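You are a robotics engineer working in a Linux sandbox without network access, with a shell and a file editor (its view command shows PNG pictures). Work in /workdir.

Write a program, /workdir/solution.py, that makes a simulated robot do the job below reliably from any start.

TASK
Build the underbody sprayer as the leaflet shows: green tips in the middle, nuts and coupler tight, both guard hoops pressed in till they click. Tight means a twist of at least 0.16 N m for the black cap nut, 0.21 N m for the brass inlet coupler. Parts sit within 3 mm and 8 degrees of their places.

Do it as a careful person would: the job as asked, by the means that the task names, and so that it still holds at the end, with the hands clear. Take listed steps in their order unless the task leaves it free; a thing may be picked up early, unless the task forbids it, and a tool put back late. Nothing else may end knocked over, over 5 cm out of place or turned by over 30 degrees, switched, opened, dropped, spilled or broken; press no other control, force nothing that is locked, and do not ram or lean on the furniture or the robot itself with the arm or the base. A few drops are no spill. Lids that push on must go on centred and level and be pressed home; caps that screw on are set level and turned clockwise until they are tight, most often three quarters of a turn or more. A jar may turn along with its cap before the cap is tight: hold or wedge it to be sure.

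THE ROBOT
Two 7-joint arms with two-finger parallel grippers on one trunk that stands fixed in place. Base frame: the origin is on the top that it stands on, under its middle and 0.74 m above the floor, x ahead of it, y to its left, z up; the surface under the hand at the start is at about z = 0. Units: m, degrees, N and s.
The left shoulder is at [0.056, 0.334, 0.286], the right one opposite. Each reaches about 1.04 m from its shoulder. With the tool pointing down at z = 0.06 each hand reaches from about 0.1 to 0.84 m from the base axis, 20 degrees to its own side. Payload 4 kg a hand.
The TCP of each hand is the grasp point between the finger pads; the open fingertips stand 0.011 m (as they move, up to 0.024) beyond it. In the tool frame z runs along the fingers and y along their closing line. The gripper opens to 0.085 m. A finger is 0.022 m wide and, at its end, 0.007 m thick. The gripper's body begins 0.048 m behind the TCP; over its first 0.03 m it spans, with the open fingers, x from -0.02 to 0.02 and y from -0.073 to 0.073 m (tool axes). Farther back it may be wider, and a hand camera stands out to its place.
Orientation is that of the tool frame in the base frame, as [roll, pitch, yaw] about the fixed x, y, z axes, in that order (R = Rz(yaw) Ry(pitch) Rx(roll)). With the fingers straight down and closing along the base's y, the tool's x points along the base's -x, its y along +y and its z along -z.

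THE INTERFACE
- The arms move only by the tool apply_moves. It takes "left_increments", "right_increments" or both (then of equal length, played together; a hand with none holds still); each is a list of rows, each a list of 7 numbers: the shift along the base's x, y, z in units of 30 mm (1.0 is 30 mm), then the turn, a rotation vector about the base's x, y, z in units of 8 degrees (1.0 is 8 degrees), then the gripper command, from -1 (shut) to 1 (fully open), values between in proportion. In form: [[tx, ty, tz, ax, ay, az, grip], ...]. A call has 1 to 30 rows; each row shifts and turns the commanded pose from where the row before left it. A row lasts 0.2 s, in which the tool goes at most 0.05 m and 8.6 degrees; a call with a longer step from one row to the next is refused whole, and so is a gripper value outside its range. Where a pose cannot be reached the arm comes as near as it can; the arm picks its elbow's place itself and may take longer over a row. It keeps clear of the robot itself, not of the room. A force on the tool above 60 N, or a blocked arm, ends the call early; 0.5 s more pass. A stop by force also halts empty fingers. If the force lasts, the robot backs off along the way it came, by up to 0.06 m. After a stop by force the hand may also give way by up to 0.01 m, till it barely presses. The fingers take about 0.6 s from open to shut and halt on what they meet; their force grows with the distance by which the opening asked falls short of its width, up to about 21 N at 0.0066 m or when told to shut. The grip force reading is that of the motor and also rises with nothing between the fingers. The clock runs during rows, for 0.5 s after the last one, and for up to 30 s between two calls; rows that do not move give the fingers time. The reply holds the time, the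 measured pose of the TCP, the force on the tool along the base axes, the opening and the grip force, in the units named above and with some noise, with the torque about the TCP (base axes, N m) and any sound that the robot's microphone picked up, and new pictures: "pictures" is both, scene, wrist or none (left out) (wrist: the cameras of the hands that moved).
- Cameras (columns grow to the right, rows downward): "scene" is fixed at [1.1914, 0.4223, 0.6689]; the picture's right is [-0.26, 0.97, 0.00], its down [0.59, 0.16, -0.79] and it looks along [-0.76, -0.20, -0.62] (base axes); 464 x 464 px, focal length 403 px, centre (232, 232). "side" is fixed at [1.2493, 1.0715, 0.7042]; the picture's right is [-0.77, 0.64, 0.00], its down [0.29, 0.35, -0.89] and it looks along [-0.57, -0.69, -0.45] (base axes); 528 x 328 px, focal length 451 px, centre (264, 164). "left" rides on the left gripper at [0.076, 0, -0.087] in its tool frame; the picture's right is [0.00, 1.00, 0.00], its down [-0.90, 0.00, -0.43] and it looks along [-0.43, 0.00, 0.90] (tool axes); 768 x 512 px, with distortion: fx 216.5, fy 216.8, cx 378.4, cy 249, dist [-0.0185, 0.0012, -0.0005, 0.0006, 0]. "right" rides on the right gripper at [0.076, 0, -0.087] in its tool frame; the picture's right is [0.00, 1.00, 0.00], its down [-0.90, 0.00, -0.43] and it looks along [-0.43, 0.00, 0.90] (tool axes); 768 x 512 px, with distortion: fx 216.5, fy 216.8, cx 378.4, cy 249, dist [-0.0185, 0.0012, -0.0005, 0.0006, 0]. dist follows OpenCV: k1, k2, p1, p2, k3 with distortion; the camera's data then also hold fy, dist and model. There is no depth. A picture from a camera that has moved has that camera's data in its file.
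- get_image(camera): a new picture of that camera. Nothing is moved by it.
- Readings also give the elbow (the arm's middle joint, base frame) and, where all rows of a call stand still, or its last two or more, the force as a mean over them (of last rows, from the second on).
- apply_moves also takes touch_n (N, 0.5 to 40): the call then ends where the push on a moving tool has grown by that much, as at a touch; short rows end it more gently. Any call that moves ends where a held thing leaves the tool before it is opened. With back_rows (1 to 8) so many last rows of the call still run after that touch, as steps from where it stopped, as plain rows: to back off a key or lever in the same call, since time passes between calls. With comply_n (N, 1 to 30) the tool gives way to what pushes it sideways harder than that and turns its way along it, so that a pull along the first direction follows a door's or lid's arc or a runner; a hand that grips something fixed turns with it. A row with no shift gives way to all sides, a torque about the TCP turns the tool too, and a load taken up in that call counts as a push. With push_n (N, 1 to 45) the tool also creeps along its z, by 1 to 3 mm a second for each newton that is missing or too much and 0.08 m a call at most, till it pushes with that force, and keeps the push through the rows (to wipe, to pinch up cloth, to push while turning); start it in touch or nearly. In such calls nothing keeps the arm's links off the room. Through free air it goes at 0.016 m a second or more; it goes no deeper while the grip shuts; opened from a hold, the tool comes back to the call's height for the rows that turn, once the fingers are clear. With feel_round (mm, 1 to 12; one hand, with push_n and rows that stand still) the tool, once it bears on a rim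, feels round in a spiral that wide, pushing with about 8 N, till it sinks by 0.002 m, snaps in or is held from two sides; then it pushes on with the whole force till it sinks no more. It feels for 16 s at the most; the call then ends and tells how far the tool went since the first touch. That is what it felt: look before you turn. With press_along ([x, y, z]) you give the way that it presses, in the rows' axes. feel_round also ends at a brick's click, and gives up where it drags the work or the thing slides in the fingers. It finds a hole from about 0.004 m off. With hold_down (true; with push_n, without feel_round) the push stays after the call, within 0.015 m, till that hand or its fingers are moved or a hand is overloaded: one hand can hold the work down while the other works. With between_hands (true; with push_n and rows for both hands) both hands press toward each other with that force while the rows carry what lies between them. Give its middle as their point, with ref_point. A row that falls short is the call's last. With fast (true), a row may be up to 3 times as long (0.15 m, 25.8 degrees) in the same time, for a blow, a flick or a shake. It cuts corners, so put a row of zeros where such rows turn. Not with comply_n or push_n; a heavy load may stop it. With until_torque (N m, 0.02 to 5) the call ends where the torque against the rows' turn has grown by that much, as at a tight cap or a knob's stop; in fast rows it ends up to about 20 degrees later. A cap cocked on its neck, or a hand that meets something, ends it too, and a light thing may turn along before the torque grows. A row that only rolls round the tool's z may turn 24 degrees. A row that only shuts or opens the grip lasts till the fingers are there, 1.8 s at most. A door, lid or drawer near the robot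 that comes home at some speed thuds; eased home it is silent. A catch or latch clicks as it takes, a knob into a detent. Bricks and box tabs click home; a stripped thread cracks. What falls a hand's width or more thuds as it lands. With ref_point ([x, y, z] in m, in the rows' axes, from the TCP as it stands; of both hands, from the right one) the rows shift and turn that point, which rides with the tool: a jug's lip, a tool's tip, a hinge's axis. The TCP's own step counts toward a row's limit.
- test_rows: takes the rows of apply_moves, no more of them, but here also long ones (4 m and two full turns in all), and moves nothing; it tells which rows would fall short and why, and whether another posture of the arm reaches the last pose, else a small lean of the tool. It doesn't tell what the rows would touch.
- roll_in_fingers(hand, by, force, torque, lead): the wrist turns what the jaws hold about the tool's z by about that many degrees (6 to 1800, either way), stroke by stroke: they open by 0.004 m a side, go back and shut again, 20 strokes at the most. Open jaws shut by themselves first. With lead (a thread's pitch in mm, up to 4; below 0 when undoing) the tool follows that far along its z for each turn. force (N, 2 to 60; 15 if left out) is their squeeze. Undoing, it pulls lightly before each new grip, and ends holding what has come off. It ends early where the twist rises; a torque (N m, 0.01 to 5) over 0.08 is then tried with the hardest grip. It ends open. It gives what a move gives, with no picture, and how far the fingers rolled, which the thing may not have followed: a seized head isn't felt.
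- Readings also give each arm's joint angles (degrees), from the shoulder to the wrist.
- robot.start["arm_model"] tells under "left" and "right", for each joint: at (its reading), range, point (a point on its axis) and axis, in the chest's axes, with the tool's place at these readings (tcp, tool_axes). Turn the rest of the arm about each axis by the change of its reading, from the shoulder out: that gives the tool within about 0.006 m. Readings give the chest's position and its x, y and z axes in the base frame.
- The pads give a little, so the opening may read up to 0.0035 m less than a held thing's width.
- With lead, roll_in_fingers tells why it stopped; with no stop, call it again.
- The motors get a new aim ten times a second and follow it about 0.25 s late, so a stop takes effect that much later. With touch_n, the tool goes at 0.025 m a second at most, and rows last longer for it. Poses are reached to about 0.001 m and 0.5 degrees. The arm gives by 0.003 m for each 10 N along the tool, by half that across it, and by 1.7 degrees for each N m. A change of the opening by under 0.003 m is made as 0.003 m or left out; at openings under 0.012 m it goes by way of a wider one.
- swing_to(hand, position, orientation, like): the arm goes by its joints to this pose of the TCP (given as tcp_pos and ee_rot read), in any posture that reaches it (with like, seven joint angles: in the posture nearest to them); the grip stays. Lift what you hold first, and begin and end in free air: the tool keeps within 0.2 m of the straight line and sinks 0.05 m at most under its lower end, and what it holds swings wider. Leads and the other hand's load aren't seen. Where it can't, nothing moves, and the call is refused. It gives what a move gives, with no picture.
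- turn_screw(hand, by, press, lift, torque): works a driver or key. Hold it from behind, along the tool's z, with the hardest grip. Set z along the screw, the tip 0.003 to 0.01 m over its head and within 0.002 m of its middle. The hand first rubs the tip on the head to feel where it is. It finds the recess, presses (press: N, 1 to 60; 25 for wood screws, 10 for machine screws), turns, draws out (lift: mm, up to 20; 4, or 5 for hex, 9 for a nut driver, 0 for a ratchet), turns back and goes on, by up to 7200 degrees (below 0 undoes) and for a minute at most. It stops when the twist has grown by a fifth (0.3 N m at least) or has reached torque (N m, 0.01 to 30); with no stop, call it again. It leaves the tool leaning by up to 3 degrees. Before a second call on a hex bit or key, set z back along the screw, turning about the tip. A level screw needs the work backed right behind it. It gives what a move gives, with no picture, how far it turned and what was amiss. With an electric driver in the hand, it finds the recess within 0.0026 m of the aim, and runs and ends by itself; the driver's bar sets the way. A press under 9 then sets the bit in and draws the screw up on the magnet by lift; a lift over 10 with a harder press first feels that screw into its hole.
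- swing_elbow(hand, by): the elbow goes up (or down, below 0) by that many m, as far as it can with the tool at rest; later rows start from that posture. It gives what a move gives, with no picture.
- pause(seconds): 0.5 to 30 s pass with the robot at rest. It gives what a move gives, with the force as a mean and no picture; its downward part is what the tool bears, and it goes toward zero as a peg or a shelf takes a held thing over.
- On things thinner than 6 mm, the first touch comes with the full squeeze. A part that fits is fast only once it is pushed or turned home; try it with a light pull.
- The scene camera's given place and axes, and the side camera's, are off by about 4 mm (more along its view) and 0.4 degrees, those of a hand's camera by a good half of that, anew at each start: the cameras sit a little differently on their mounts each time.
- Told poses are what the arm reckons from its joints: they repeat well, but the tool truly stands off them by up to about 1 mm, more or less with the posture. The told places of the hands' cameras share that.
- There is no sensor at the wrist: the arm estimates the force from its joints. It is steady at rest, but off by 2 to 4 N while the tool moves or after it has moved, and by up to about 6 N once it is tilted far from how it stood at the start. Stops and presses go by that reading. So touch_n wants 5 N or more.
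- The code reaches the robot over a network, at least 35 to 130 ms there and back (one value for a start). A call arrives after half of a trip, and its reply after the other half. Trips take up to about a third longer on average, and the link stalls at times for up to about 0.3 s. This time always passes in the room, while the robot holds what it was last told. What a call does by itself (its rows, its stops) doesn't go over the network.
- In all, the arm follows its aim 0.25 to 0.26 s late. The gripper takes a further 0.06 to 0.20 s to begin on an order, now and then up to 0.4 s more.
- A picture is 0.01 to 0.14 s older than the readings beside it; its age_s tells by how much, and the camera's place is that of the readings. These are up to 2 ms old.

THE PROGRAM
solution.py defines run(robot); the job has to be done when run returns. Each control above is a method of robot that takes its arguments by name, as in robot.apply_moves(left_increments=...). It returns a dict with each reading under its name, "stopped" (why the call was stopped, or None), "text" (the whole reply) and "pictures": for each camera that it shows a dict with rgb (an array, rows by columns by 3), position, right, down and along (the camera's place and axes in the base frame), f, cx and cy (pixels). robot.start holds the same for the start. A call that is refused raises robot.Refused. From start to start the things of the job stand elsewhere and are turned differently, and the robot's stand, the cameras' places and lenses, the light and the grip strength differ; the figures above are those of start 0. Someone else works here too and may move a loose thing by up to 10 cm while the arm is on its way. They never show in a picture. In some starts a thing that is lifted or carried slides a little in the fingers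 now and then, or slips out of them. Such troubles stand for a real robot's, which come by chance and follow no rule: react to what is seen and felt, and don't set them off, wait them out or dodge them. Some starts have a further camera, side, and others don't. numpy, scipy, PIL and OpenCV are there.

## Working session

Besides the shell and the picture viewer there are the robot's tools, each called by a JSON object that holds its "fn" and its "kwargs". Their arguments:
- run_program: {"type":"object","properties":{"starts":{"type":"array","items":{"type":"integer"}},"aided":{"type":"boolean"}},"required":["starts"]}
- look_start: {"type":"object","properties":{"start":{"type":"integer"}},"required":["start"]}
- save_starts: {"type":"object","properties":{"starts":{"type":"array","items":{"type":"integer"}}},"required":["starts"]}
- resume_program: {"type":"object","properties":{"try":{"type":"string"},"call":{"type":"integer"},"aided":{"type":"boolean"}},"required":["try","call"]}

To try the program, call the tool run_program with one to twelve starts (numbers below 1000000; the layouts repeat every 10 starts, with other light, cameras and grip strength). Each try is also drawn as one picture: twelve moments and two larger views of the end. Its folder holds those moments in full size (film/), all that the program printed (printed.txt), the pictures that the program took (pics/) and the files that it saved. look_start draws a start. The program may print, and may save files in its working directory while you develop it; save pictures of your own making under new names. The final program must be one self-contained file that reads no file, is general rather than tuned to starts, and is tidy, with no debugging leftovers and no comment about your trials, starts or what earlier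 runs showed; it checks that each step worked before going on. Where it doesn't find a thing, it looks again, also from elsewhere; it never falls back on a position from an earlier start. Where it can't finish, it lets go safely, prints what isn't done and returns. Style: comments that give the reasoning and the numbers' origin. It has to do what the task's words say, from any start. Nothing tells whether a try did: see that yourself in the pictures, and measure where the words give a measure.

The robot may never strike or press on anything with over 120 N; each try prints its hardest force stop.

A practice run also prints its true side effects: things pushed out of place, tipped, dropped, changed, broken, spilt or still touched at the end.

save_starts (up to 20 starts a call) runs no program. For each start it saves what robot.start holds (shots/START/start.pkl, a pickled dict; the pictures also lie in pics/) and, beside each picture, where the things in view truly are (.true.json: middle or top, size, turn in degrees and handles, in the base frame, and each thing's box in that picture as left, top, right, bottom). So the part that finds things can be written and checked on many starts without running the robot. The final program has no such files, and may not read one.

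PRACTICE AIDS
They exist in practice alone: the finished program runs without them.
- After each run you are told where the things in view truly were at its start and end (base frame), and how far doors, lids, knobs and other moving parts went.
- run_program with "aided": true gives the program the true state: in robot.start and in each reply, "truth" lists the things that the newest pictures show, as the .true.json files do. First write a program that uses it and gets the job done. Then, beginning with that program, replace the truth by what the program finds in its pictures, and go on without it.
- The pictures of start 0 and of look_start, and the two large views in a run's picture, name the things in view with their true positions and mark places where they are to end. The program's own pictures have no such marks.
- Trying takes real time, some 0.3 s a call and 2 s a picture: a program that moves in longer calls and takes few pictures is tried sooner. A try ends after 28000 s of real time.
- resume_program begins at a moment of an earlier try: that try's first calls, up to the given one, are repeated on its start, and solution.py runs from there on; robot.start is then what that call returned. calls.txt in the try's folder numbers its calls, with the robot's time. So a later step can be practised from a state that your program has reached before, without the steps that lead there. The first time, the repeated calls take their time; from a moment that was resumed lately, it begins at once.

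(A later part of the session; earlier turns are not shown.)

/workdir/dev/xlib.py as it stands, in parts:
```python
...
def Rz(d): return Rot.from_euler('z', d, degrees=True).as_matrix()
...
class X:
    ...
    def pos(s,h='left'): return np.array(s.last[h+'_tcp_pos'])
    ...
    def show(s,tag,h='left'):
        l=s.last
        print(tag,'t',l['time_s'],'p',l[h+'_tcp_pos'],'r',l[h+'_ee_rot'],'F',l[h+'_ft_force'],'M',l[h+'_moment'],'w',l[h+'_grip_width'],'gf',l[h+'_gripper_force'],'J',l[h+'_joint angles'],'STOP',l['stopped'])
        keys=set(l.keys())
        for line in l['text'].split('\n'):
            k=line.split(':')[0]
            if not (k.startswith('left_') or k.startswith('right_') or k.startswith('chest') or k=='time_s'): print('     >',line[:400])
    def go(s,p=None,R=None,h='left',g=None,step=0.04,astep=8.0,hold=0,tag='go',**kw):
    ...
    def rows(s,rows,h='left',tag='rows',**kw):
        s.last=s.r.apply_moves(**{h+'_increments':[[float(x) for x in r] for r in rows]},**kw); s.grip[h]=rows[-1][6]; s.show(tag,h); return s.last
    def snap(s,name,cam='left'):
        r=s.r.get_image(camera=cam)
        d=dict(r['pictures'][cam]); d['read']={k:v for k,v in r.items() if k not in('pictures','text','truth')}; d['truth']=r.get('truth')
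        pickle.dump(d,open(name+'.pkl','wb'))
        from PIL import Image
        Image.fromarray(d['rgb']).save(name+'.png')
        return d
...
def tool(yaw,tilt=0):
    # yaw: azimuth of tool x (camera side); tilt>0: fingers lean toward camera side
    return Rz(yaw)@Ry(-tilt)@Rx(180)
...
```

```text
truly, at the start (base frame, m): spray bar middle [0.295, 0.189, 0.039], turned -174.0 degrees; blue strainer middle [0.678, 0.274, 0.02], turned -90.0 degrees; yellow spray tip middle [0.622, 0.274, 0.016], turned -90.0 degrees; blue strainer middle [0.662, 0.333, 0.016], turned 1.0 degrees; green spray tip middle [0.641, 0.225, 0.015], turned 109.0 degrees; blue strainer middle [0.553, 0.336, 0.016], turned 114.0 degrees; green spray tip middle [0.628, 0.098, 0.015], turned 108.0 degrees; blue strainer middle [0.613, 0.333, 0.016], turned 76.0 degrees; yellow spray tip middle [0.622, 0.17, 0.016], turned -90.0 degrees; red strainer middle [0.678, 0.066, 0.02], turned -90.0 degrees; black cap nut middle [0.576, 0.282, 0.017], turned -57.0 degrees; black cap nut middle [0.566, 0.222, 0.017], turned -90.0 degrees; black cap nut middle [0.566, 0.17, 0.017], turned -90.0 degrees; black cap nut middle [0.566, 0.118, 0.017], turned -90.0 degrees; brass inlet coupler middle [0.48, 0.062, 0.016], turned -20.0 degrees; orange guard hoop middle [0.043, 0.191, 0.053], turned -172.0 degrees
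truly, at the end (base frame, m): spray bar middle [0.295, 0.189, 0.039], turned -174.0 degrees; blue strainer middle [0.678, 0.274, 0.02], turned -90.0 degrees; yellow spray tip middle [0.622, 0.274, 0.016], turned -90.0 degrees; blue strainer middle [0.662, 0.333, 0.016], turned 1.0 degrees; green spray tip middle [0.641, 0.225, 0.015], turned 109.0 degrees; blue strainer middle [0.553, 0.336, 0.016], turned 114.0 degrees; green spray tip middle [0.628, 0.098, 0.015], turned 108.0 degrees; blue strainer middle [0.613, 0.333, 0.016], turned 76.0 degrees; yellow spray tip middle [0.622, 0.17, 0.016], turned -90.0 degrees; red strainer middle [0.678, 0.066, 0.02], turned -90.0 degrees; black cap nut middle [0.576, 0.282, 0.017], turned -57.0 degrees; black cap nut middle [0.566, 0.222, 0.017], turned -90.0 degrees; black cap nut middle [0.566, 0.17, 0.017], turned -90.0 degrees; black cap nut middle [0.566, 0.118, 0.017], turned -90.0 degrees; brass inlet coupler middle [0.48, 0.062, 0.016], turned -20.0 degrees; orange guard hoop middle [0.043, 0.191, 0.053], turned -172.0 degrees
ut the tool's z of: [200.0, -140.0]
go t 15.1 p [0.2954, 0.2089, 0.1993] r [179.9, 0.2, -75.1] F [-0.1, -0.8, 0.5] M [0.22, 0.03, 0.04] w 0.0851 gf 0.1 J [31.3, 2.8, 4.5, 126.1, -0.2, 51.5, 48.4] STOP None
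     > left joints allow a turn about the tool's z of: [120.0, -220.0]
go t 18.0 p [0.2951, 0.2089, 0.2013] r [179.7, -15.2, 0.1] F [0.4, -1.4, -0.9] M [0.15, 0.08, 0.07] w 0.0851 gf 0.0 J [29.0, -5.9, -7.6, 136.3, 13.2, 37.7, -46.3] STOP None
     > left joints allow a turn about the tool's z of: [230.0, -250.0]
go t 21.0 p [0.2959, 0.2091, 0.2002] r [-179.8, 0.1, 74.8] F [0.6, -0.7, -1.2] M [0.21, 0.1, -0.04] w 0.0851 gf 0.1 J [22.1, 3.0, -4.8, 125.7, 0.2, 51.5, -101.8] STOP None
     > left joints allow a turn about the tool's z of: [280.0, -70.0]
go t 23.9 p [0.5849, 0.2401, 0.1699] r [-179.8, -14.7, -0.1] F [-0.4, -0.7, -0.9] M [0.18, -0.09, 0.04] w 0.0851 gf 0.1 J [1.2, 29.8, -15.0, 97.1, 17.0, 40.8, -25.0] STOP None
     > left joints allow a turn about the tool's z of: [240.0, -220.0]
go t 26.6 p [0.5849, 0.061, 0.1702] r [179.7, -15.2, 0.3] F [-0.5, -0.9, 0.9] M [0.28, 0.07, 0.13] w 0.0851 gf 0.1 J [23.7, 36.7, -12.2, 83.9, 20.4, 48.6, -45.0] STOP None
     > left joints allow a turn about the tool's z of: [250.0, -190.0]
go t 29.1 p [0.4769, 0.0618, 0.0829] r [179.9, -8.1, -10.0] F [0.4, 0.1, -0.8] M [-0.04, 0.14, 0.07] w 0.0503 gf 0.0 J [24.8, 37.3, -14.7, 102.2, 21.4, 35.8, -42.8] STOP None
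     > left joints allow a turn about the tool's z of: [260.0, -210.0]
go t 31.3 p [0.6749, 0.0664, 0.0848] r [-179.9, -8.0, -10.1] F [0.8, -1.2, -0.8] M [0.32, 0.1, 0.02] w 0.0503 gf 0.1 J [16.6, 56.4, -17.4, 60.3, 19.7, 58.1, -24.9] STOP None
     > left joints allow a turn about the tool's z of: [220.0, -180.0]
go t 33.4 p [0.6178, 0.2747, 0.0838] r [-179.9, -8.1, -10.1] F [0.4, -1.4, -0.5] M [0.33, 0.0, 0.06] w 0.0503 gf 0.1 J [-7.2, 44.2, -20.8, 88.9, 21.0, 42.4, -11.7] STOP None
     > left joints allow a turn about the tool's z of: [220.0, -220.0]
go t 34.7 p [0.5732, 0.2827, 0.083] r [179.8, -7.9, -10.0] F [0.7, -1.5, -0.6] M [0.34, 0.14, -0.02] w 0.0503 gf 0.2 J [-8.8, 39.9, -20.7, 98.4, 20.8, 37.3, -12.4] STOP None
     > left joints allow a turn about the tool's z of: [220.0, -230.0]
go t 36.6 p [0.5007, 0.1998, 0.2004] r [-179.9, 0.0, 0.1] F [1.6, 0.2, -1.1] M [-0.07, 0.36, -0.12] w 0.0851 gf 0.0 J [1.8, 28.1, -21.7, 92.5, 11.5, 61.7, -26.8] STOP None
     > left joints allow a turn about the tool's z of: [250.0, -220.0]
wall 87.47187638282776

start 28: the program ran to its end; ended at 35 s after 26 calls; force stops 0; side effects: none; picture: runs/006_start28/film.png
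truly, at the start (base frame, m): spray bar middle [0.405, 0.258, 0.039], turned -17.0 degrees; blue strainer middle [0.761, 0.297, 0.02], turned 65.0 degrees; yellow spray tip middle [0.722, 0.274, 0.016], turned -90.0 degrees; blue strainer middle [0.653, 0.32, 0.016], turned 69.0 degrees; green spray tip middle [0.713, 0.186, 0.012], turned 120.0 degrees; blue strainer middle [0.785, 0.0, 0.016], turned -60.0 degrees; green spray tip middle [0.746, 0.111, 0.015], turned -84.0 degrees; blue strainer middle [0.778, 0.118, 0.02], turned -90.0 degrees; yellow spray tip middle [0.707, 0.163, 0.015], turned 143.0 degrees; red strainer middle [0.758, 0.218, 0.02], turned 171.0 degrees; black cap nut middle [0.785, 0.342, 0.013], turned 6.0 degrees; black cap nut middle [0.666, 0.222, 0.017], turned -90.0 degrees; black cap nut middle [0.666, 0.17, 0.017], turned -90.0 degrees; black cap nut middle [0.666, 0.118, 0.017], turned -90.0 degrees; brass inlet coupler middle [0.653, 0.001, 0.016], turned 8.0 degrees; orange guard hoop middle [0.136, 0.134, 0.053], turned 170.0 degrees
truly, at the end (base frame, m): spray bar middle [0.405, 0.258, 0.039], turned -17.0 degrees; blue strainer middle [0.761, 0.297, 0.02], turned 65.0 degrees; yellow spray tip middle [0.722, 0.274, 0.016], turned -90.0 degrees; blue strainer middle [0.653, 0.32, 0.016], turned 69.0 degrees; green spray tip middle [0.713, 0.186, 0.012], turned 120.0 degrees; blue strainer middle [0.785, 0.0, 0.016], turned -60.0 degrees; green spray tip middle [0.746, 0.111, 0.015], turned -84.0 degrees; blue strainer middle [0.778, 0.118, 0.02], turned -90.0 degrees; yellow spray tip middle [0.707, 0.163, 0.015], turned 143.0 degrees; red strainer middle [0.758, 0.218, 0.02], turned 171.0 degrees; black cap nut middle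 [0.785, 0.342, 0.013], turned 6.0 degrees; black cap nut middle [0.666, 0.222, 0.017], turned -90.0 degrees; black cap nut middle [0.666, 0.17, 0.017], turned -90.0 degrees; black cap nut middle [0.666, 0.118, 0.017], turned -90.0 degrees; brass inlet coupler middle [0.653, 0.001, 0.016], turned 8.0 degrees; orange guard hoop middle [0.136, 0.134, 0.053], turned 170.0 degrees
ts allow a turn about the tool's z of: [190.0, -320.0]
go t 17.0 p [0.4054, 0.2784, 0.2011] r [-179.7, -15.0, -0.1] F [0.8, 1.7, -0.5] M [-0.39, -0.07, -0.05] w 0.0853 gf 0.0 J [17.5, 4.2, 6.9, 126.5, 4.3, 34.7, -13.8] STOP None
     > left joints allow a turn about the tool's z of: [190.0, -160.0]
go t 19.9 p [0.4054, 0.2782, 0.2] r [179.7, -0.3, 75.2] F [1.4, 0.1, -0.3] M [-0.04, 0.02, 0.0] w 0.0853 gf 0.1 J [21.7, 12.9, 15.9, 113.9, -4.0, 53.4, -79.0] STOP None
     > left joints allow a turn about the tool's z of: [340.0, -170.0]
go t 22.7 p [0.6778, 0.2402, 0.1706] r [-179.8, -14.8, -0.1] F [0.9, 0.7, -0.3] M [-0.44, 0.04, -0.01] w 0.0853 gf 0.0 J [8.3, 39.2, -2.1, 77.7, 5.3, 48.7, -12.7] STOP None
     > left joints allow a turn about the tool's z of: [220.0, -200.0]
go t 24.6 p [0.6762, 0.0598, 0.1696] r [-179.6, -14.7, -0.1] F [-0.1, 0.8, 0.6] M [-0.18, -0.06, -0.1] w 0.0853 gf 0.0 J [27.3, 46.7, 1.3, 62.9, 7.0, 57.5, -29.6] STOP None
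     > left joints allow a turn about the tool's z of: [230.0, -170.0]
go t 26.1 p [0.6502, 0.0016, 0.0843] r [179.9, -8.6, -10.0] F [0.9, 0.8, 1.4] M [-0.08, 0.24, -0.09] w 0.0503 gf 0.2 J [29.1, 55.7, -2.9, 59.4, 6.3, 57.0, -23.6] STOP None
     > left joints allow a turn about the tool's z of: [220.0, -180.0]
go t 28.0 p [0.7032, 0.188, 0.0824] r [179.6, -21.8, -10.2] F [1.8, 1.2, 0.2] M [-0.21, 0.21, -0.01] w 0.0503 gf 0.0 J [9.9, 46.9, -4.8, 83.8, 8.5, 27.8, -9.0] STOP None
     > left joints allow a turn about the tool's z of: [220.0, -220.0]
go t 29.3 p [0.7502, 0.2196, 0.0824] r [179.9, -21.8, -9.8] F [1.2, 1.1, -0.1] M [-0.29, 0.06, -0.04] w 0.0503 gf 0.1 J [5.5, 51.3, -6.4, 74.0, 8.1, 33.3, -4.7] STOP None
     > left joints allow a turn about the tool's z of: [210.0, -210.0]
go t 30.7 p [0.713, 0.2762, 0.0819] r [180.0, -22.1, -9.8] F [2.5, 1.6, 0.0] M [-0.39, 0.24, -0.07] w 0.0503 gf 0.0 J [-1.3, 46.7, -8.4, 85.0, 8.2, 26.7, -0.1] STOP None
     > left joints allow a turn about the tool's z of: [220.0, -230.0]
go t 32.1 p [0.7755, 0.3426, 0.0815] r [180.0, -21.8, -10.2] F [1.5, 0.7, -0.4] M [-0.04, 0.17, 0.1] w 0.0503 gf 0.0 J [-9.1, 54.3, -12.1, 68.5, 7.7, 36.8, 8.7] STOP None
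     > left joints allow a turn about the tool's z of: [200.0, -220.0]
go t 35.0 p [0.5005, 0.201, 0.2009] r [-179.7, -0.2, 0.1] F [0.9, 1.1, -0.7] M [-0.17, 0.1, -0.03] w 0.0853 gf 0.0 J [11.5, 26.3, -7.2, 93.1, 4.1, 60.7, -20.1] STOP None
     > left joints allow a turn about the tool's z of: [250.0, -220.0]
wall 85.9062294960022

start 29: the program ran to its end; ended at 34 s after 26 calls; force stops 0; side effects: none; picture: runs/006_start29/film.png
truly, at the start (base frame, m): spray bar middle [0.404, 0.198, 0.039], turned 172.0 degrees; blue strainer middle [0.75, 0.328, 0.016], turned 102.0 degrees; yellow spray tip middle [0.722, 0.274, 0.016], turned -90.0 degrees; blue strainer middle [0.756, 0.24, 0.02], turned 12.0 degrees; green spray tip middle [0.722, 0.222, 0.016], turned -90.0 degrees; blue strainer middle [0.77, 0.005, 0.009], turned 166.0 degrees; green spray tip middle [0.742, 0.089, 0.015], turned 19.0 degrees; blue strainer middle [0.778, 0.118, 0.02], turned -90.0 degrees; yellow spray tip middle [0.722, 0.17, 0.016], turned -90.0 degrees; red strainer middle [0.655, 0.342, 0.016], turned 137.0 degrees; black cap nut middle [0.705, 0.328, 0.013], turned -89.0 degrees; black cap nut middle [0.666, 0.222, 0.017], turned -90.0 degrees; black cap nut middle [0.666, 0.17, 0.017], turned -90.0 degrees; black cap nut middle [0.666, 0.118, 0.017], turned -90.0 degrees; brass inlet coupler middle [0.541, 0.059, 0.016], turned 167.0 degrees; orange guard hoop middle [0.152, 0.185, 0.053], turned 174.0 degrees
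truly, at the end (base frame, m): spray bar middle [0.404, 0.198, 0.039], turned 172.0 degrees; blue strainer middle [0.75, 0.328, 0.016], turned 102.0 degrees; yellow spray tip middle [0.722, 0.274, 0.016], turned -90.0 degrees; blue strainer middle [0.756, 0.24, 0.02], turned 12.0 degrees; green spray tip middle [0.722, 0.222, 0.016], turned -90.0 degrees; blue strainer middle [0.77, 0.005, 0.009], turned 166.0 degrees; green spray tip middle [0.742, 0.089, 0.015], turned 19.0 degrees; blue strainer middle [0.778, 0.118, 0.02], turned -90.0 degrees; yellow spray tip middle [0.722, 0.17, 0.016], turned -90.0 degrees; red strainer middle [0.655, 0.342, 0.016], turned 137.0 degrees; black cap nut middle [0.705, 0.328, 0.013], turned -89.0 degrees; black cap nut middle [0.666, 0.222, 0.017], turned -90.0 degrees; black cap nut middle [0.666, 0.17, 0.017], turned -90.0 degrees; black cap nut middle [0.666, 0.118, 0.017], turned -90.0 degrees; brass inlet coupler middle [0.541, 0.059, 0.016], turned 167.0 degrees; orange guard hoop middle [0.152, 0.185, 0.053], turned 174.0 degrees
the tool's z of: [190.0, -310.0]
go t 15.8 p [0.4041, 0.2181, 0.2001] r [-179.8, -15.5, 0.2] F [0.7, 0.7, 0.6] M [-0.22, 0.01, -0.15] w 0.0852 gf 0.0 J [18.1, 6.6, -5.6, 124.2, 12.0, 35.6, -32.7] STOP None
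     > left joints allow a turn about the tool's z of: [270.0, -150.0]
go t 18.9 p [0.4045, 0.2181, 0.1989] r [-179.9, 0.3, 75.0] F [0.0, -0.5, 1.5] M [0.01, -0.12, 0.18] w 0.0852 gf 0.1 J [21.7, 14.7, 5.2, 111.1, -2.0, 54.3, -90.5] STOP None
     > left joints allow a turn about the tool's z of: [340.0, -90.0]
go t 21.9 p [0.6808, 0.2401, 0.1692] r [-180.0, -14.7, -0.2] F [-0.7, 1.7, -0.4] M [-0.34, -0.26, 0.0] w 0.0852 gf 0.0 J [4.0, 40.2, -9.4, 76.7, 11.5, 49.4, -16.8] STOP None
     > left joints allow a turn about the tool's z of: [220.0, -200.0]
go t 23.7 p [0.6828, 0.0607, 0.171] r [-179.9, -15.4, 0.1] F [-0.9, -0.2, 1.6] M [-0.13, -0.33, -0.24] w 0.0852 gf 0.1 J [23.9, 47.2, -5.4, 62.0, 13.1, 57.8, -33.0] STOP None
     > left joints allow a turn about the tool's z of: [230.0, -170.0]
go t 25.4 p [0.7602, 0.0054, 0.082] r [179.6, -21.7, -9.8] F [-0.1, -0.8, -1.0] M [0.02, -0.13, 0.11] w 0.0504 gf 0.1 J [24.7, 61.8, -6.6, 50.2, 15.6, 48.1, -25.3] STOP None
     > left joints allow a turn about the tool's z of: [220.0, -170.0]
go t 27.6 p [0.5373, 0.0595, 0.0853] r [-179.7, -8.5, -10.3] F [-0.6, -1.0, 1.3] M [0.14, -0.08, -0.1] w 0.0504 gf 0.1 J [25.5, 41.4, -9.3, 91.5, 14.7, 40.5, -32.5] STOP None
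     > left joints allow a turn about the tool's z of: [240.0, -200.0]
go t 30.0 p [0.714, 0.2766, 0.0814] r [179.9, -21.7, -9.9] F [1.0, -0.6, -0.7] M [0.0, -0.08, 0.09] w 0.0504 gf 0.0 J [-4.6, 47.6, -14.0, 84.2, 16.3, 28.2, -6.1] STOP None
     > left joints allow a turn about the tool's z of: [220.0, -230.0]
go t 31.2 p [0.6956, 0.3289, 0.083] r [179.9, -21.8, -9.9] F [-1.3, -1.7, 0.2] M [0.28, -0.49, 0.17] w 0.0504 gf 0.1 J [-12.8, 46.1, -17.8, 88.4, 18.2, 26.4, -2.3] STOP None
     > left joints allow a turn about the tool's z of: [210.0, -230.0]
go t 32.4 p [0.6524, 0.3429, 0.083] r [179.9, -8.4, -9.9] F [-0.2, -0.5, -0.3] M [-0.06, -0.11, 0.05] w 0.0504 gf 0.1 J [-12.5, 47.1, -18.2, 81.8, 16.3, 45.3, 0.0] STOP None
     > left joints allow a turn about the tool's z of: [210.0, -230.0]
go t 34.4 p [0.4992, 0.1996, 0.2004] r [-180.0, 0.1, -0.3] F [-2.2, -0.3, 2.2] M [-0.1, -0.33, 0.07] w 0.0852 gf 0.1 J [4.3, 27.4, -17.8, 92.8, 9.2, 61.3, -24.4] STOP None
     > left joints allow a turn about the tool's z of: [250.0, -220.0]
wall 71.53398728370667
```

```bash
cd /workdir; for r in runs/0*_start2?; do echo $r $(stat -c %y $r/solution.py | cut -c12-19) $(tail -1 $r/printed.txt); done
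```

```text
runs/006_start20 15:19:13 wall 91.83662962913513
runs/006_start21 15:19:13 wall 105.57744669914246
runs/006_start22 15:19:12 wall 88.9904625415802
runs/006_start23 15:20:23 wall 92.23102307319641
runs/006_start24 15:21:27 wall 74.41067171096802
runs/006_start25 15:20:25 wall 83.59739089012146
runs/006_start26 15:19:13 wall 94.62786102294922
runs/006_start27 15:20:20 wall 87.47187638282776
runs/006_start28 15:20:24 wall 85.9062294960022
runs/006_start29 15:21:27 wall 71.53398728370667
```

```bash
cd /workdir; cat >> dev/xlib.py <<'E'
_log=open('log.txt','w')
def print(*a):
    _log.write(' '.join(str(b) for b in a)+'\n'); _log.flush()
def G(w): return w/0.085*2-1
BO=np.array([.39016,.20889,0]); BR=Rz(179.22)
def port(x,y,z=78): return BO+BR@np.array([x,y,z])/1000
E
cat > dev/lg.sh <<'E'
grep -v "allow a turn\|stops so far" $1/log.txt | sed 's/J \[.*\] STOP/ STOP/; s/ STOP None//' | cut -c1-${2:-260}
E
cat > dev/e5.py <<'E'
def run(robot):
    x=X(robot)
    for tq in (.2,.2,.3,.5):
        x.last=robot.roll_in_fingers(hand='left',by=720,lead=3,torque=tq,force=20); x.show('roll %g'%tq); x.snap('r%d'%(x.n)); x.n+=1
    x.grip['left']=G(.042)
    # slow twist, reading the moment
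    x.rows([[0]*6+[-1]],tag='shut')
    for i in range(8): x.rows([[0,0,0,0,0,-2/8,-1],[0]*6+[-1],[0]*6+[-1]],tag='twist')
    x.go(g=G(.045),hold=2); x.go(x.pos()+[0,0,.1]); x.snap('r9')
    # hoop
    R=tool(-85,-12); c=np.array([.137,.177,.097]); p=c-R[:,2]*.016
    x.go([.3,.2,.22],R,g=G(.035)); x.go(p+[0,0,.05],hold=2); x.snap('h0'); x.go(p,step=.015); x.go(p); x.rows([[0]*6+[-1]],tag='shut'); x.snap('h1')
    x.go(p+[0,0,.03],step=.01); x.go(p+[0,0,.11]); x.snap('h2')
    R=tool(-90.78,-12); c=port(-178,0,44+93); p=c-R[:,2]*.016
    x.go(p+[0,0,.07],R); x.go(p+[0,0,.01]); x.go(p+[0,0,.003],hold=2); x.snap('h3')
    for i in range(9): x.rows([[0,0,-.1,0,0,0,-1],[0]*6+[-1],[0]*6+[-1]],tag='press',touch_n=30)
    x.snap('h4')
    x.go(g=G(.035),hold=2); x.go(p+[0,0,.06]); x.snap('h5')
E
cat dev/xlib.py dev/e5.py > solution.py
```

```text
(no output)
```

{"fn": "resume_program", "kwargs": {"try": "005_start0", "call": 86, "aided": true}}

```text
start 0: the program ran to its end; ended at 272 s after 47 calls; force stops 0; side effects: none; picture: runs/007_start0/film.png
truly, at the start (base frame, m): spray bar middle [0.39, 0.21, 0.039], turned 179.0 degrees; blue strainer middle [0.767, 0.335, 0.016], turned 61.0 degrees; yellow spray tip middle [0.722, 0.274, 0.016], turned -90.0 degrees; blue strainer middle [0.665, 0.332, 0.016], turned 132.0 degrees; green spray tip middle [0.722, 0.222, 0.016], turned -90.0 degrees; blue strainer middle [0.776, 0.191, 0.02], turned -173.0 degrees; green spray tip middle [0.756, 0.086, 0.015], turned -4.0 degrees; blue strainer middle [0.765, 0.246, 0.02], turned 151.0 degrees; yellow spray tip middle [0.722, 0.17, 0.016], turned -90.0 degrees; red strainer middle [0.759, 0.003, 0.016], turned 93.0 degrees; black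 cap nut middle [0.666, 0.274, 0.017], turned -90.0 degrees; black cap nut middle [0.716, 0.338, 0.013], turned 39.0 degrees; black cap nut middle [0.651, 0.195, 0.017], turned -46.0 degrees; black cap nut middle [0.666, 0.118, 0.017], turned -90.0 degrees; brass inlet coupler middle [0.565, 0.037, 0.016], turned -64.0 degrees; orange guard hoop middle [0.137, 0.177, 0.053], turned -175.0 degrees
truly, at the end (base frame, m): spray bar middle [0.391, 0.209, 0.039], turned 179.0 degrees; blue strainer middle [0.767, 0.335, 0.016], turned 61.0 degrees; yellow spray tip middle [0.522, 0.219, 0.091], turned -90.0 degrees; blue strainer middle [0.523, 0.219, 0.071], turned 135.0 degrees; green spray tip middle [0.722, 0.222, 0.016], turned -90.0 degrees; blue strainer middle [0.776, 0.191, 0.02], turned -173.0 degrees; green spray tip middle [0.756, 0.086, 0.015], turned -4.0 degrees; blue strainer middle [0.765, 0.246, 0.02], turned 151.0 degrees; yellow spray tip middle [0.722, 0.17, 0.016], turned -90.0 degrees; red strainer middle [0.759, 0.003, 0.016], turned 93.0 degrees; black cap nut middle [0.523, 0.219, 0.081], turned -154.0 degrees; black cap nut middle [0.716, 0.338, 0.013], turned 39.0 degrees; black cap nut middle [0.651, 0.195, 0.017], turned -46.0 degrees; black cap nut middle [0.666, 0.118, 0.017], turned -90.0 degrees; brass inlet coupler middle [0.565, 0.037, 0.016], turned -64.0 degrees; orange guard hoop middle [0.569, 0.206, 0.079], turned 179.0 degrees
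```

```bash
cd /workdir; ls runs; bash dev/lg.sh runs/007* 420
```

```text
002_start6
003_start0
004_start0
005_start0
006_start20
006_start21
006_start22
006_start23
006_start24
006_start25
006_start26
006_start27
006_start28
006_start29
007_start0
roll 0.2 t 174.4 p [0.5227, 0.2186, 0.0933] r [-179.8, 0.2, -110.7] F [-0.9, 1.1, 0.9] M [-0.18, -0.1, 0.0] w 0.0475 gf 0.0  STOP the twist at the wrist rose to the torque asked for
     > fingers rolled: 684.0
     > strokes: 6
     > stopped: the twist at the wrist rose to the torque asked for
roll 0.2 t 186.4 p [0.5228, 0.2182, 0.0935] r [179.9, 0.3, -110.7] F [0.2, 0.8, 1.9] M [-0.14, 0.09, 0.03] w 0.0475 gf 0.0  STOP the twist at the wrist rose to the torque asked for
     > fingers rolled: 0.0
     > strokes: 2
     > stopped: the twist at the wrist rose to the torque asked for
roll 0.3 t 198.4 p [0.523, 0.2186, 0.0935] r [179.8, 0.4, -111.0] F [-1.0, 1.3, 1.9] M [-0.18, -0.24, 0.07] w 0.0475 gf 0.0  STOP the twist at the wrist rose to the torque asked for
     > fingers rolled: 0.0
     > strokes: 2
     > stopped: the twist at the wrist rose to the torque asked for
roll 0.5 t 228.0 p [0.5228, 0.2182, 0.0944] r [-180.0, 0.3, -58.6] F [-0.3, 0.0, 0.1] M [-0.01, -0.08, -0.07] w 0.0473 gf 0.0  STOP the twist at the wrist rose to the torque asked for
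     > fingers rolled: 116.0
     > strokes: 4
     > stopped: the twist at the wrist rose to the torque asked for
shut t 229.5 p [0.5228, 0.2182, 0.0944] r [-180.0, 0.3, -58.6] F [-0.4, 0.0, 0.2] M [-0.02, -0.09, -0.07] w 0.0319 gf 20.8 
twist t 230.7 p [0.5228, 0.2182, 0.0944] r [-180.0, 0.3, -60.1] F [0.6, -0.1, 0.7] M [-0.06, 0.12, 0.3] w 0.0319 gf 21.0 
twist t 231.9 p [0.5228, 0.2182, 0.0944] r [-179.9, 0.3, -62.2] F [1.1, 0.5, 1.0] M [-0.02, 0.14, 0.38] w 0.0319 gf 20.1 
twist t 233.0 p [0.5228, 0.2181, 0.0944] r [-179.9, 0.2, -64.1] F [-0.6, 1.2, 1.6] M [-0.22, -0.11, 0.36] w 0.0319 gf 20.8 
twist t 234.2 p [0.5228, 0.2182, 0.0944] r [-179.9, 0.2, -66.1] F [0.7, 1.4, 0.6] M [-0.2, 0.24, 0.33] w 0.0319 gf 21.1 
twist t 235.4 p [0.5228, 0.2184, 0.0944] r [-179.8, 0.2, -68.2] F [-0.4, 1.8, 0.4] M [-0.25, 0.02, 0.23] w 0.0319 gf 20.7 
twist t 236.6 p [0.5228, 0.2182, 0.0945] r [-179.9, 0.1, -70.3] F [-0.5, 1.0, 1.3] M [-0.12, -0.03, 0.14] w 0.0317 gf 20.7 
twist t 237.7 p [0.5229, 0.2183, 0.0945] r [-179.9, 0.1, -72.1] F [0.0, 1.8, 0.9] M [-0.22, -0.02, 0.25] w 0.0317 gf 20.7 
twist t 238.9 p [0.5229, 0.2182, 0.0945] r [-179.9, 0.1, -74.4] F [-0.7, 1.1, 1.2] M [-0.13, -0.17, 0.21] w 0.0312 gf 20.9 
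go t 240.3 p [0.5229, 0.2182, 0.0944] r [-179.9, 0.1, -74.4] F [-0.8, 1.2, 1.0] M [-0.14, -0.15, 0.09] w 0.0449 gf 0.1 
go t 241.6 p [0.5228, 0.2183, 0.1948] r [-179.8, 0.1, -74.4] F [-0.6, 0.0, 1.1] M [0.03, -0.04, -0.07] w 0.0449 gf 0.1 
go t 243.8 p [0.2996, 0.2007, 0.2201] r [-179.9, 12.1, -85.3] F [1.1, -0.3, 1.5] M [0.07, 0.1, 0.11] w 0.0348 gf 0.1 
go t 245.8 p [0.1373, 0.1738, 0.1628] r [-180.0, 12.1, -85.3] F [0.5, -0.2, 0.1] M [0.13, 0.01, -0.06] w 0.0348 gf 0.1 
go t 247.4 p [0.1376, 0.1735, 0.1122] r [179.9, 12.2, -85.3] F [-1.3, 0.2, 2.8] M [-0.08, -0.19, -0.05] w 0.0348 gf 0.0 
go t 248.2 p [0.1376, 0.1735, 0.1124] r [179.9, 12.1, -85.3] F [-1.2, 0.2, 2.7] M [-0.07, -0.16, -0.05] w 0.0348 gf 0.1 
shut t 249.4 p [0.1376, 0.1734, 0.1125] r [179.9, 12.1, -85.3] F [-1.2, 0.2, 2.8] M [-0.08, -0.17, -0.04] w 0.0101 gf 20.7 
go t 251.1 p [0.1368, 0.1738, 0.1429] r [179.9, 12.1, -85.2] F [-0.1, 0.3, 0.4] M [-0.11, -0.09, -0.06] w 0.0101 gf 20.9 
go t 252.0 p [0.1368, 0.1731, 0.2224] r [179.9, 12.0, -85.3] F [0.2, 1.1, 0.7] M [-0.06, -0.04, 0.02] w 0.0101 gf 20.8 
go t 255.2 p [0.5688, 0.2034, 0.2226] r [179.6, 12.2, -90.7] F [-1.3, 0.9, 0.6] M [-0.09, -0.2, 0.05] w 0.0101 gf 21.0 
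go t 256.2 p [0.5673, 0.2026, 0.162] r [179.8, 12.2, -90.7] F [0.9, 0.5, 1.1] M [-0.12, 0.15, 0.0] w 0.0101 gf 20.3 
go t 257.4 p [0.5684, 0.2035, 0.1561] r [179.8, 12.1, -90.6] F [0.5, 0.6, 2.4] M [-0.08, -0.05, 0.12] w 0.0101 gf 21.0 
press t 258.8 p [0.5686, 0.2034, 0.1528] r [179.8, 12.1, -90.6] F [0.7, 0.0, 1.2] M [0.01, -0.01, 0.07] w 0.0101 gf 20.7 
press t 260.0 p [0.5686, 0.2032, 0.1504] r [179.8, 12.1, -90.6] F [0.0, -0.6, 1.3] M [0.14, -0.06, 0.14] w 0.0101 gf 20.7 
press t 261.2 p [0.5687, 0.203, 0.1471] r [179.8, 11.9, -90.7] F [-1.0, -1.9, 0.6] M [0.11, -0.33, 0.04] w 0.0101 gf 20.6 
press t 262.3 p [0.5687, 0.2034, 0.1441] r [179.7, 12.1, -90.8] F [-0.5, -1.9, 0.8] M [-0.03, -0.03, -0.05] w 0.0101 gf 21.0 
press t 263.5 p [0.5686, 0.2034, 0.1408] r [179.7, 12.2, -90.7] F [0.1, -1.4, 2.0] M [0.05, 0.01, 0.1] w 0.0101 gf 20.6 
press t 264.7 p [0.5685, 0.203, 0.1398] r [179.7, 12.3, -90.7] F [0.5, -0.4, 3.7] M [0.0, 0.07, 0.14] w 0.0101 gf 20.8 
press t 265.9 p [0.5689, 0.2028, 0.1397] r [179.8, 12.4, -90.7] F [-0.4, -1.0, 9.8] M [0.12, 0.12, 0.09] w 0.0101 gf 20.7 
press t 267.0 p [0.57, 0.2032, 0.1393] r [-179.8, 12.3, -90.7] F [-0.3, -2.5, 13.6] M [0.28, -0.03, 0.09] w 0.0101 gf 20.9 
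press t 268.2 p [0.5689, 0.2022, 0.1384] r [-179.7, 12.5, -90.8] F [-4.0, -2.4, 16.7] M [0.38, -0.11, -0.02] w 0.0101 gf 20.9 
     > heard: snap
go t 270.5 p [0.5685, 0.2021, 0.1383] r [-179.8, 12.5, -90.8] F [-1.2, 0.3, 1.6] M [0.03, -0.22, 0.06] w 0.0355 gf 0.1 
go t 271.5 p [0.5674, 0.205, 0.2035] r [179.8, 11.9, -90.9] F [0.0, -0.7, -0.4] M [0.25, -0.05, -0.01] w 0.0355 gf 0.1 
```

```bash
cd /workdir; ls; ls dev runs shots; cat dev/xlib.py; cat dev/geo.py
```

```text
dev
pics
runs
shots
solution.py
start0
truth_list.py
v
dev:
ba.py
e1.py
e2.py
e3.py
e4.py
e5.py
fitbar.py
geo.py
lg.sh
mont.py
xlib.py

runs:
002_start6
003_start0
004_start0
005_start0
006_start20
006_start21
006_start22
006_start23
006_start24
006_start25
006_start26
006_start27
006_start28
006_start29
007_start0

shots:
0
1
10
11
12
13
14
15
16
17
18
19
2
3
5
6
7
8
9
import numpy as np, pickle, time
from scipy.spatial.transform import Rotation as Rot
def Rof(e): return Rot.from_euler('xyz', e, degrees=True).as_matrix()
def Rz(d): return Rot.from_euler('z', d, degrees=True).as_matrix()
def Ry(d): return Rot.from_euler('y', d, degrees=True).as_matrix()
def Rx(d): return Rot.from_euler('x', d, degrees=True).as_matrix()
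DOWN = Rof([180,0,180])
CAMP = np.array([0.076,0,-0.087])
class X:
    def __init__(s, robot):
        s.r=robot; s.last=robot.start; s.grip={'left':1.0,'right':1.0}; s.n=0
    def pos(s,h='left'): return np.array(s.last[h+'_tcp_pos'])
    def rot(s,h='left'): return Rof(s.last[h+'_ee_rot'])
    def show(s,tag,h='left'):
        l=s.last
        print(tag,'t',l['time_s'],'p',l[h+'_tcp_pos'],'r',l[h+'_ee_rot'],'F',l[h+'_ft_force'],'M',l[h+'_moment'],'w',l[h+'_grip_width'],'gf',l[h+'_gripper_force'],'J',l[h+'_joint angles'],'STOP',l['stopped'])
        keys=set(l.keys())
        for line in l['text'].split('\n'):
            k=line.split(':')[0]
            if not (k.startswith('left_') or k.startswith('right_') or k.startswith('chest') or k=='time_s'): print('     >',line[:400])
    def go(s,p=None,R=None,h='left',g=None,step=0.04,astep=8.0,hold=0,tag='go',**kw):
        if g is not None: s.grip[h]=g
        p0=s.pos(h);R0=s.rot(h)
        p=p0 if p is None else np.array(p,float); R=R0 if R is None else R
        d=p-p0; rv=Rot.from_matrix(R@R0.T).as_rotvec(degrees=True)
        n=int(max(1,np.ceil(np.linalg.norm(d)/step),np.ceil(np.linalg.norm(rv)/astep)))
        rows=[list(d/n/0.03)+list(rv/n/8)+[s.grip[h]]]*n+[[0]*6+[s.grip[h]]]*hold
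        while rows:
            s.last=s.r.apply_moves(**{h+'_increments':[[float(x) for x in r] for r in rows[:30]]},**kw); rows=rows[30:]
            if s.last['stopped']: break
        s.show(tag,h); return s.last
    def rows(s,rows,h='left',tag='rows',**kw):
        s.last=s.r.apply_moves(**{h+'_increments':[[float(x) for x in r] for r in rows]},**kw); s.grip[h]=rows[-1][6]; s.show(tag,h); return s.last
    def snap(s,name,cam='left'):
        r=s.r.get_image(camera=cam)
        d=dict(r['pictures'][cam]); d['read']={k:v for k,v in r.items() if k not in('pictures','text','truth')}; d['truth']=r.get('truth')
        pickle.dump(d,open(name+'.pkl','wb'))
        from PIL import Image
        Image.fromarray(d['rgb']).save(name+'.png')
        return d
    def cam_at(s,c,R,h='left',**kw):
        return s.go(np.array(c)-R@CAMP,R,h=h,**kw)
def fk(model,q,chest=(0,0,0.2858)):
    R=np.eye(3); t=np.zeros(3); pts=[]
    for a,p,q0,qq in zip(model['axis'],model['point'],model['at'],q):
        a=np.array(a);p=np.array(p)
        pts.append(R@p+t+chest)
        Ri=Rot.from_rotvec(a/np.linalg.norm(a)*(qq-q0),degrees=True).as_matrix()
        t=t+R@(p-Ri@p); R=R@Ri
    return R@np.array(model['tcp'])+t+chest, R@np.array(model['tool_axes']).T, np.array(pts)
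def eul(R): return [float(a) for a in Rot.from_matrix(R).as_euler('xyz',degrees=True)]
def swing(x,h,q):
    p,R,_=fk(x.r.start['arm_model'][h],q)
    x.last=x.r.swing_to(hand=h,position=[float(a) for a in p],orientation=eul(R),like=[float(a) for a in q]); x.show('swing',h)
def tool(yaw,tilt=0):
    # yaw: azimuth of tool x (camera side); tilt>0: fingers lean toward camera side
    return Rz(yaw)@Ry(-tilt)@Rx(180)
def park(x):
    p=x.pos('right'); x.go([p[0],p[1],0.42],h='right')
    swing(x,'right',[20,-5,0,95,0,90,135])
_log=open('log.txt','w')
def print(*a):
    _log.write(' '.join(str(b) for b in a)+'\n'); _log.flush()
def G(w): return w/0.085*2-1
BO=np.array([.39016,.20889,0]); BR=Rz(179.22)
def port(x,y,z=78): return BO+BR@np.array([x,y,z])/1000
import pickle,glob,numpy as np,cv2,sys
from scipy.spatial.transform import Rotation as Rot
from scipy.optimize import least_squares
from scipy.ndimage import map_coordinates
from PIL import Image
np.set_printoptions(precision=3,suppress=True,linewidth=200)
class V:
    def __init__(s,p):
        s.p=p; s.rgb=p['rgb']; s.C=Rot.from_matrix(np.array([p['right'],p['down'],p['along']]).T).as_matrix(); s.T=np.array(p['position']); s.set(np.zeros(6))
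    def set(s,m,e=None):
        s.R=s.C@Rot.from_rotvec(m[3:6]/1000).as_matrix(); s.t=s.T+s.C@m[:3]/1000
        if e is not None: s.R=Rot.from_rotvec(e[3:]/1000).as_matrix()@s.R; s.t=s.t+e[:3]/1000
    def proj(s,X):
        c=(np.asarray(X)-s.t)@s.R; z=np.maximum(c[...,2],1e-3); x=c[...,0]/z;y=c[...,1]/z; r2=np.minimum(x*x+y*y,6); k1,k2,p1,p2,k3=s.p['dist']
        f=1+r2*(k1+r2*(k2+r2*k3))
        return np.stack([s.p['f']*(x*f+2*p1*x*y+p2*(r2+2*x*x))+s.p['cx'], s.p['fy']*(y*f+p1*(r2+2*y*y)+2*p2*x*y)+s.p['cy']],-1)
    def ray(s,uv):
        K=np.array([[s.p['f'],0,s.p['cx']],[0,s.p['fy'],s.p['cy']],[0,0,1]])
        n=cv2.undistortPoints(np.array(uv,float).reshape(-1,1,2),K,s.p['dist'])[:,0]
        return np.c_[n,np.ones(len(n))]@s.R.T
    def onz(s,uv,z):
        d=s.ray(uv); return s.t+d*((z-s.t[2])/d[:,2])[:,None]
def load(run,pat='m*'):
    return [V(pickle.load(open(f,'rb'))) for f in sorted(glob.glob(f'{run}/{pat}.pkl'))]
def virt(v,c,axis,half=0.03,n=420,gamma=1):
    """picture re-rendered looking straight at c, axis upward; returns image, projector"""
    c=np.array(c,float); z=c-v.t; z/=np.linalg.norm(z); x=np.cross(z,axis); x/=np.linalg.norm(x); y=np.cross(z,x)
    g=(np.arange(n)-n/2+.5)/n*2*half
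    X=c+g[None,:,None]*x+g[:,None,None]*y
    uv=v.proj(X).astype(np.float32)
    im=cv2.remap(v.rgb,uv[...,0],uv[...,1],cv2.INTER_CUBIC)
    im=((im/255.)**gamma*255).astype(np.uint8)
    D=np.linalg.norm(c-v.t)
    def pr(P):
        q=np.asarray(P)-v.t; return np.stack([q@x,q@y],-1)/(q@z)[...,None]*D/(2*half)*n+n/2-.5
    return im,pr
def circ(c,r,axis=(0,0,1),n=48):
    a=np.array(axis,float); a/=np.linalg.norm(a); u=np.cross(a,[1,0,0] if abs(a[0])<.9 else [0,1,0]); u/=np.linalg.norm(u); w=np.cross(a,u)
    t=np.linspace(0,2*np.pi,n,endpoint=False)[:,None]
    return np.array(c)+r*(np.cos(t)*u+np.sin(t)*w)
def dots(im,uv,col=(255,0,255),r=1):
    for p in uv.reshape(-1,2):
        if np.all(abs(p)<5000): cv2.circle(im,(int(p[0]*16),int(p[1]*16)),r*16,col,-1,cv2.LINE_AA,4)
def tile(ims,cols,out):
    H=max(i.shape[0] for i in ims);W=max(i.shape[1] for i in ims); rows=(len(ims)+cols-1)//cols
    o=np.zeros((H*rows,W*cols,3),np.uint8)
    for k,i in enumerate(ims): o[k//cols*H:k//cols*H+i.shape[0],k%cols*W:k%cols*W+i.shape[1]]=i
    Image.fromarray(o).save(out)
```

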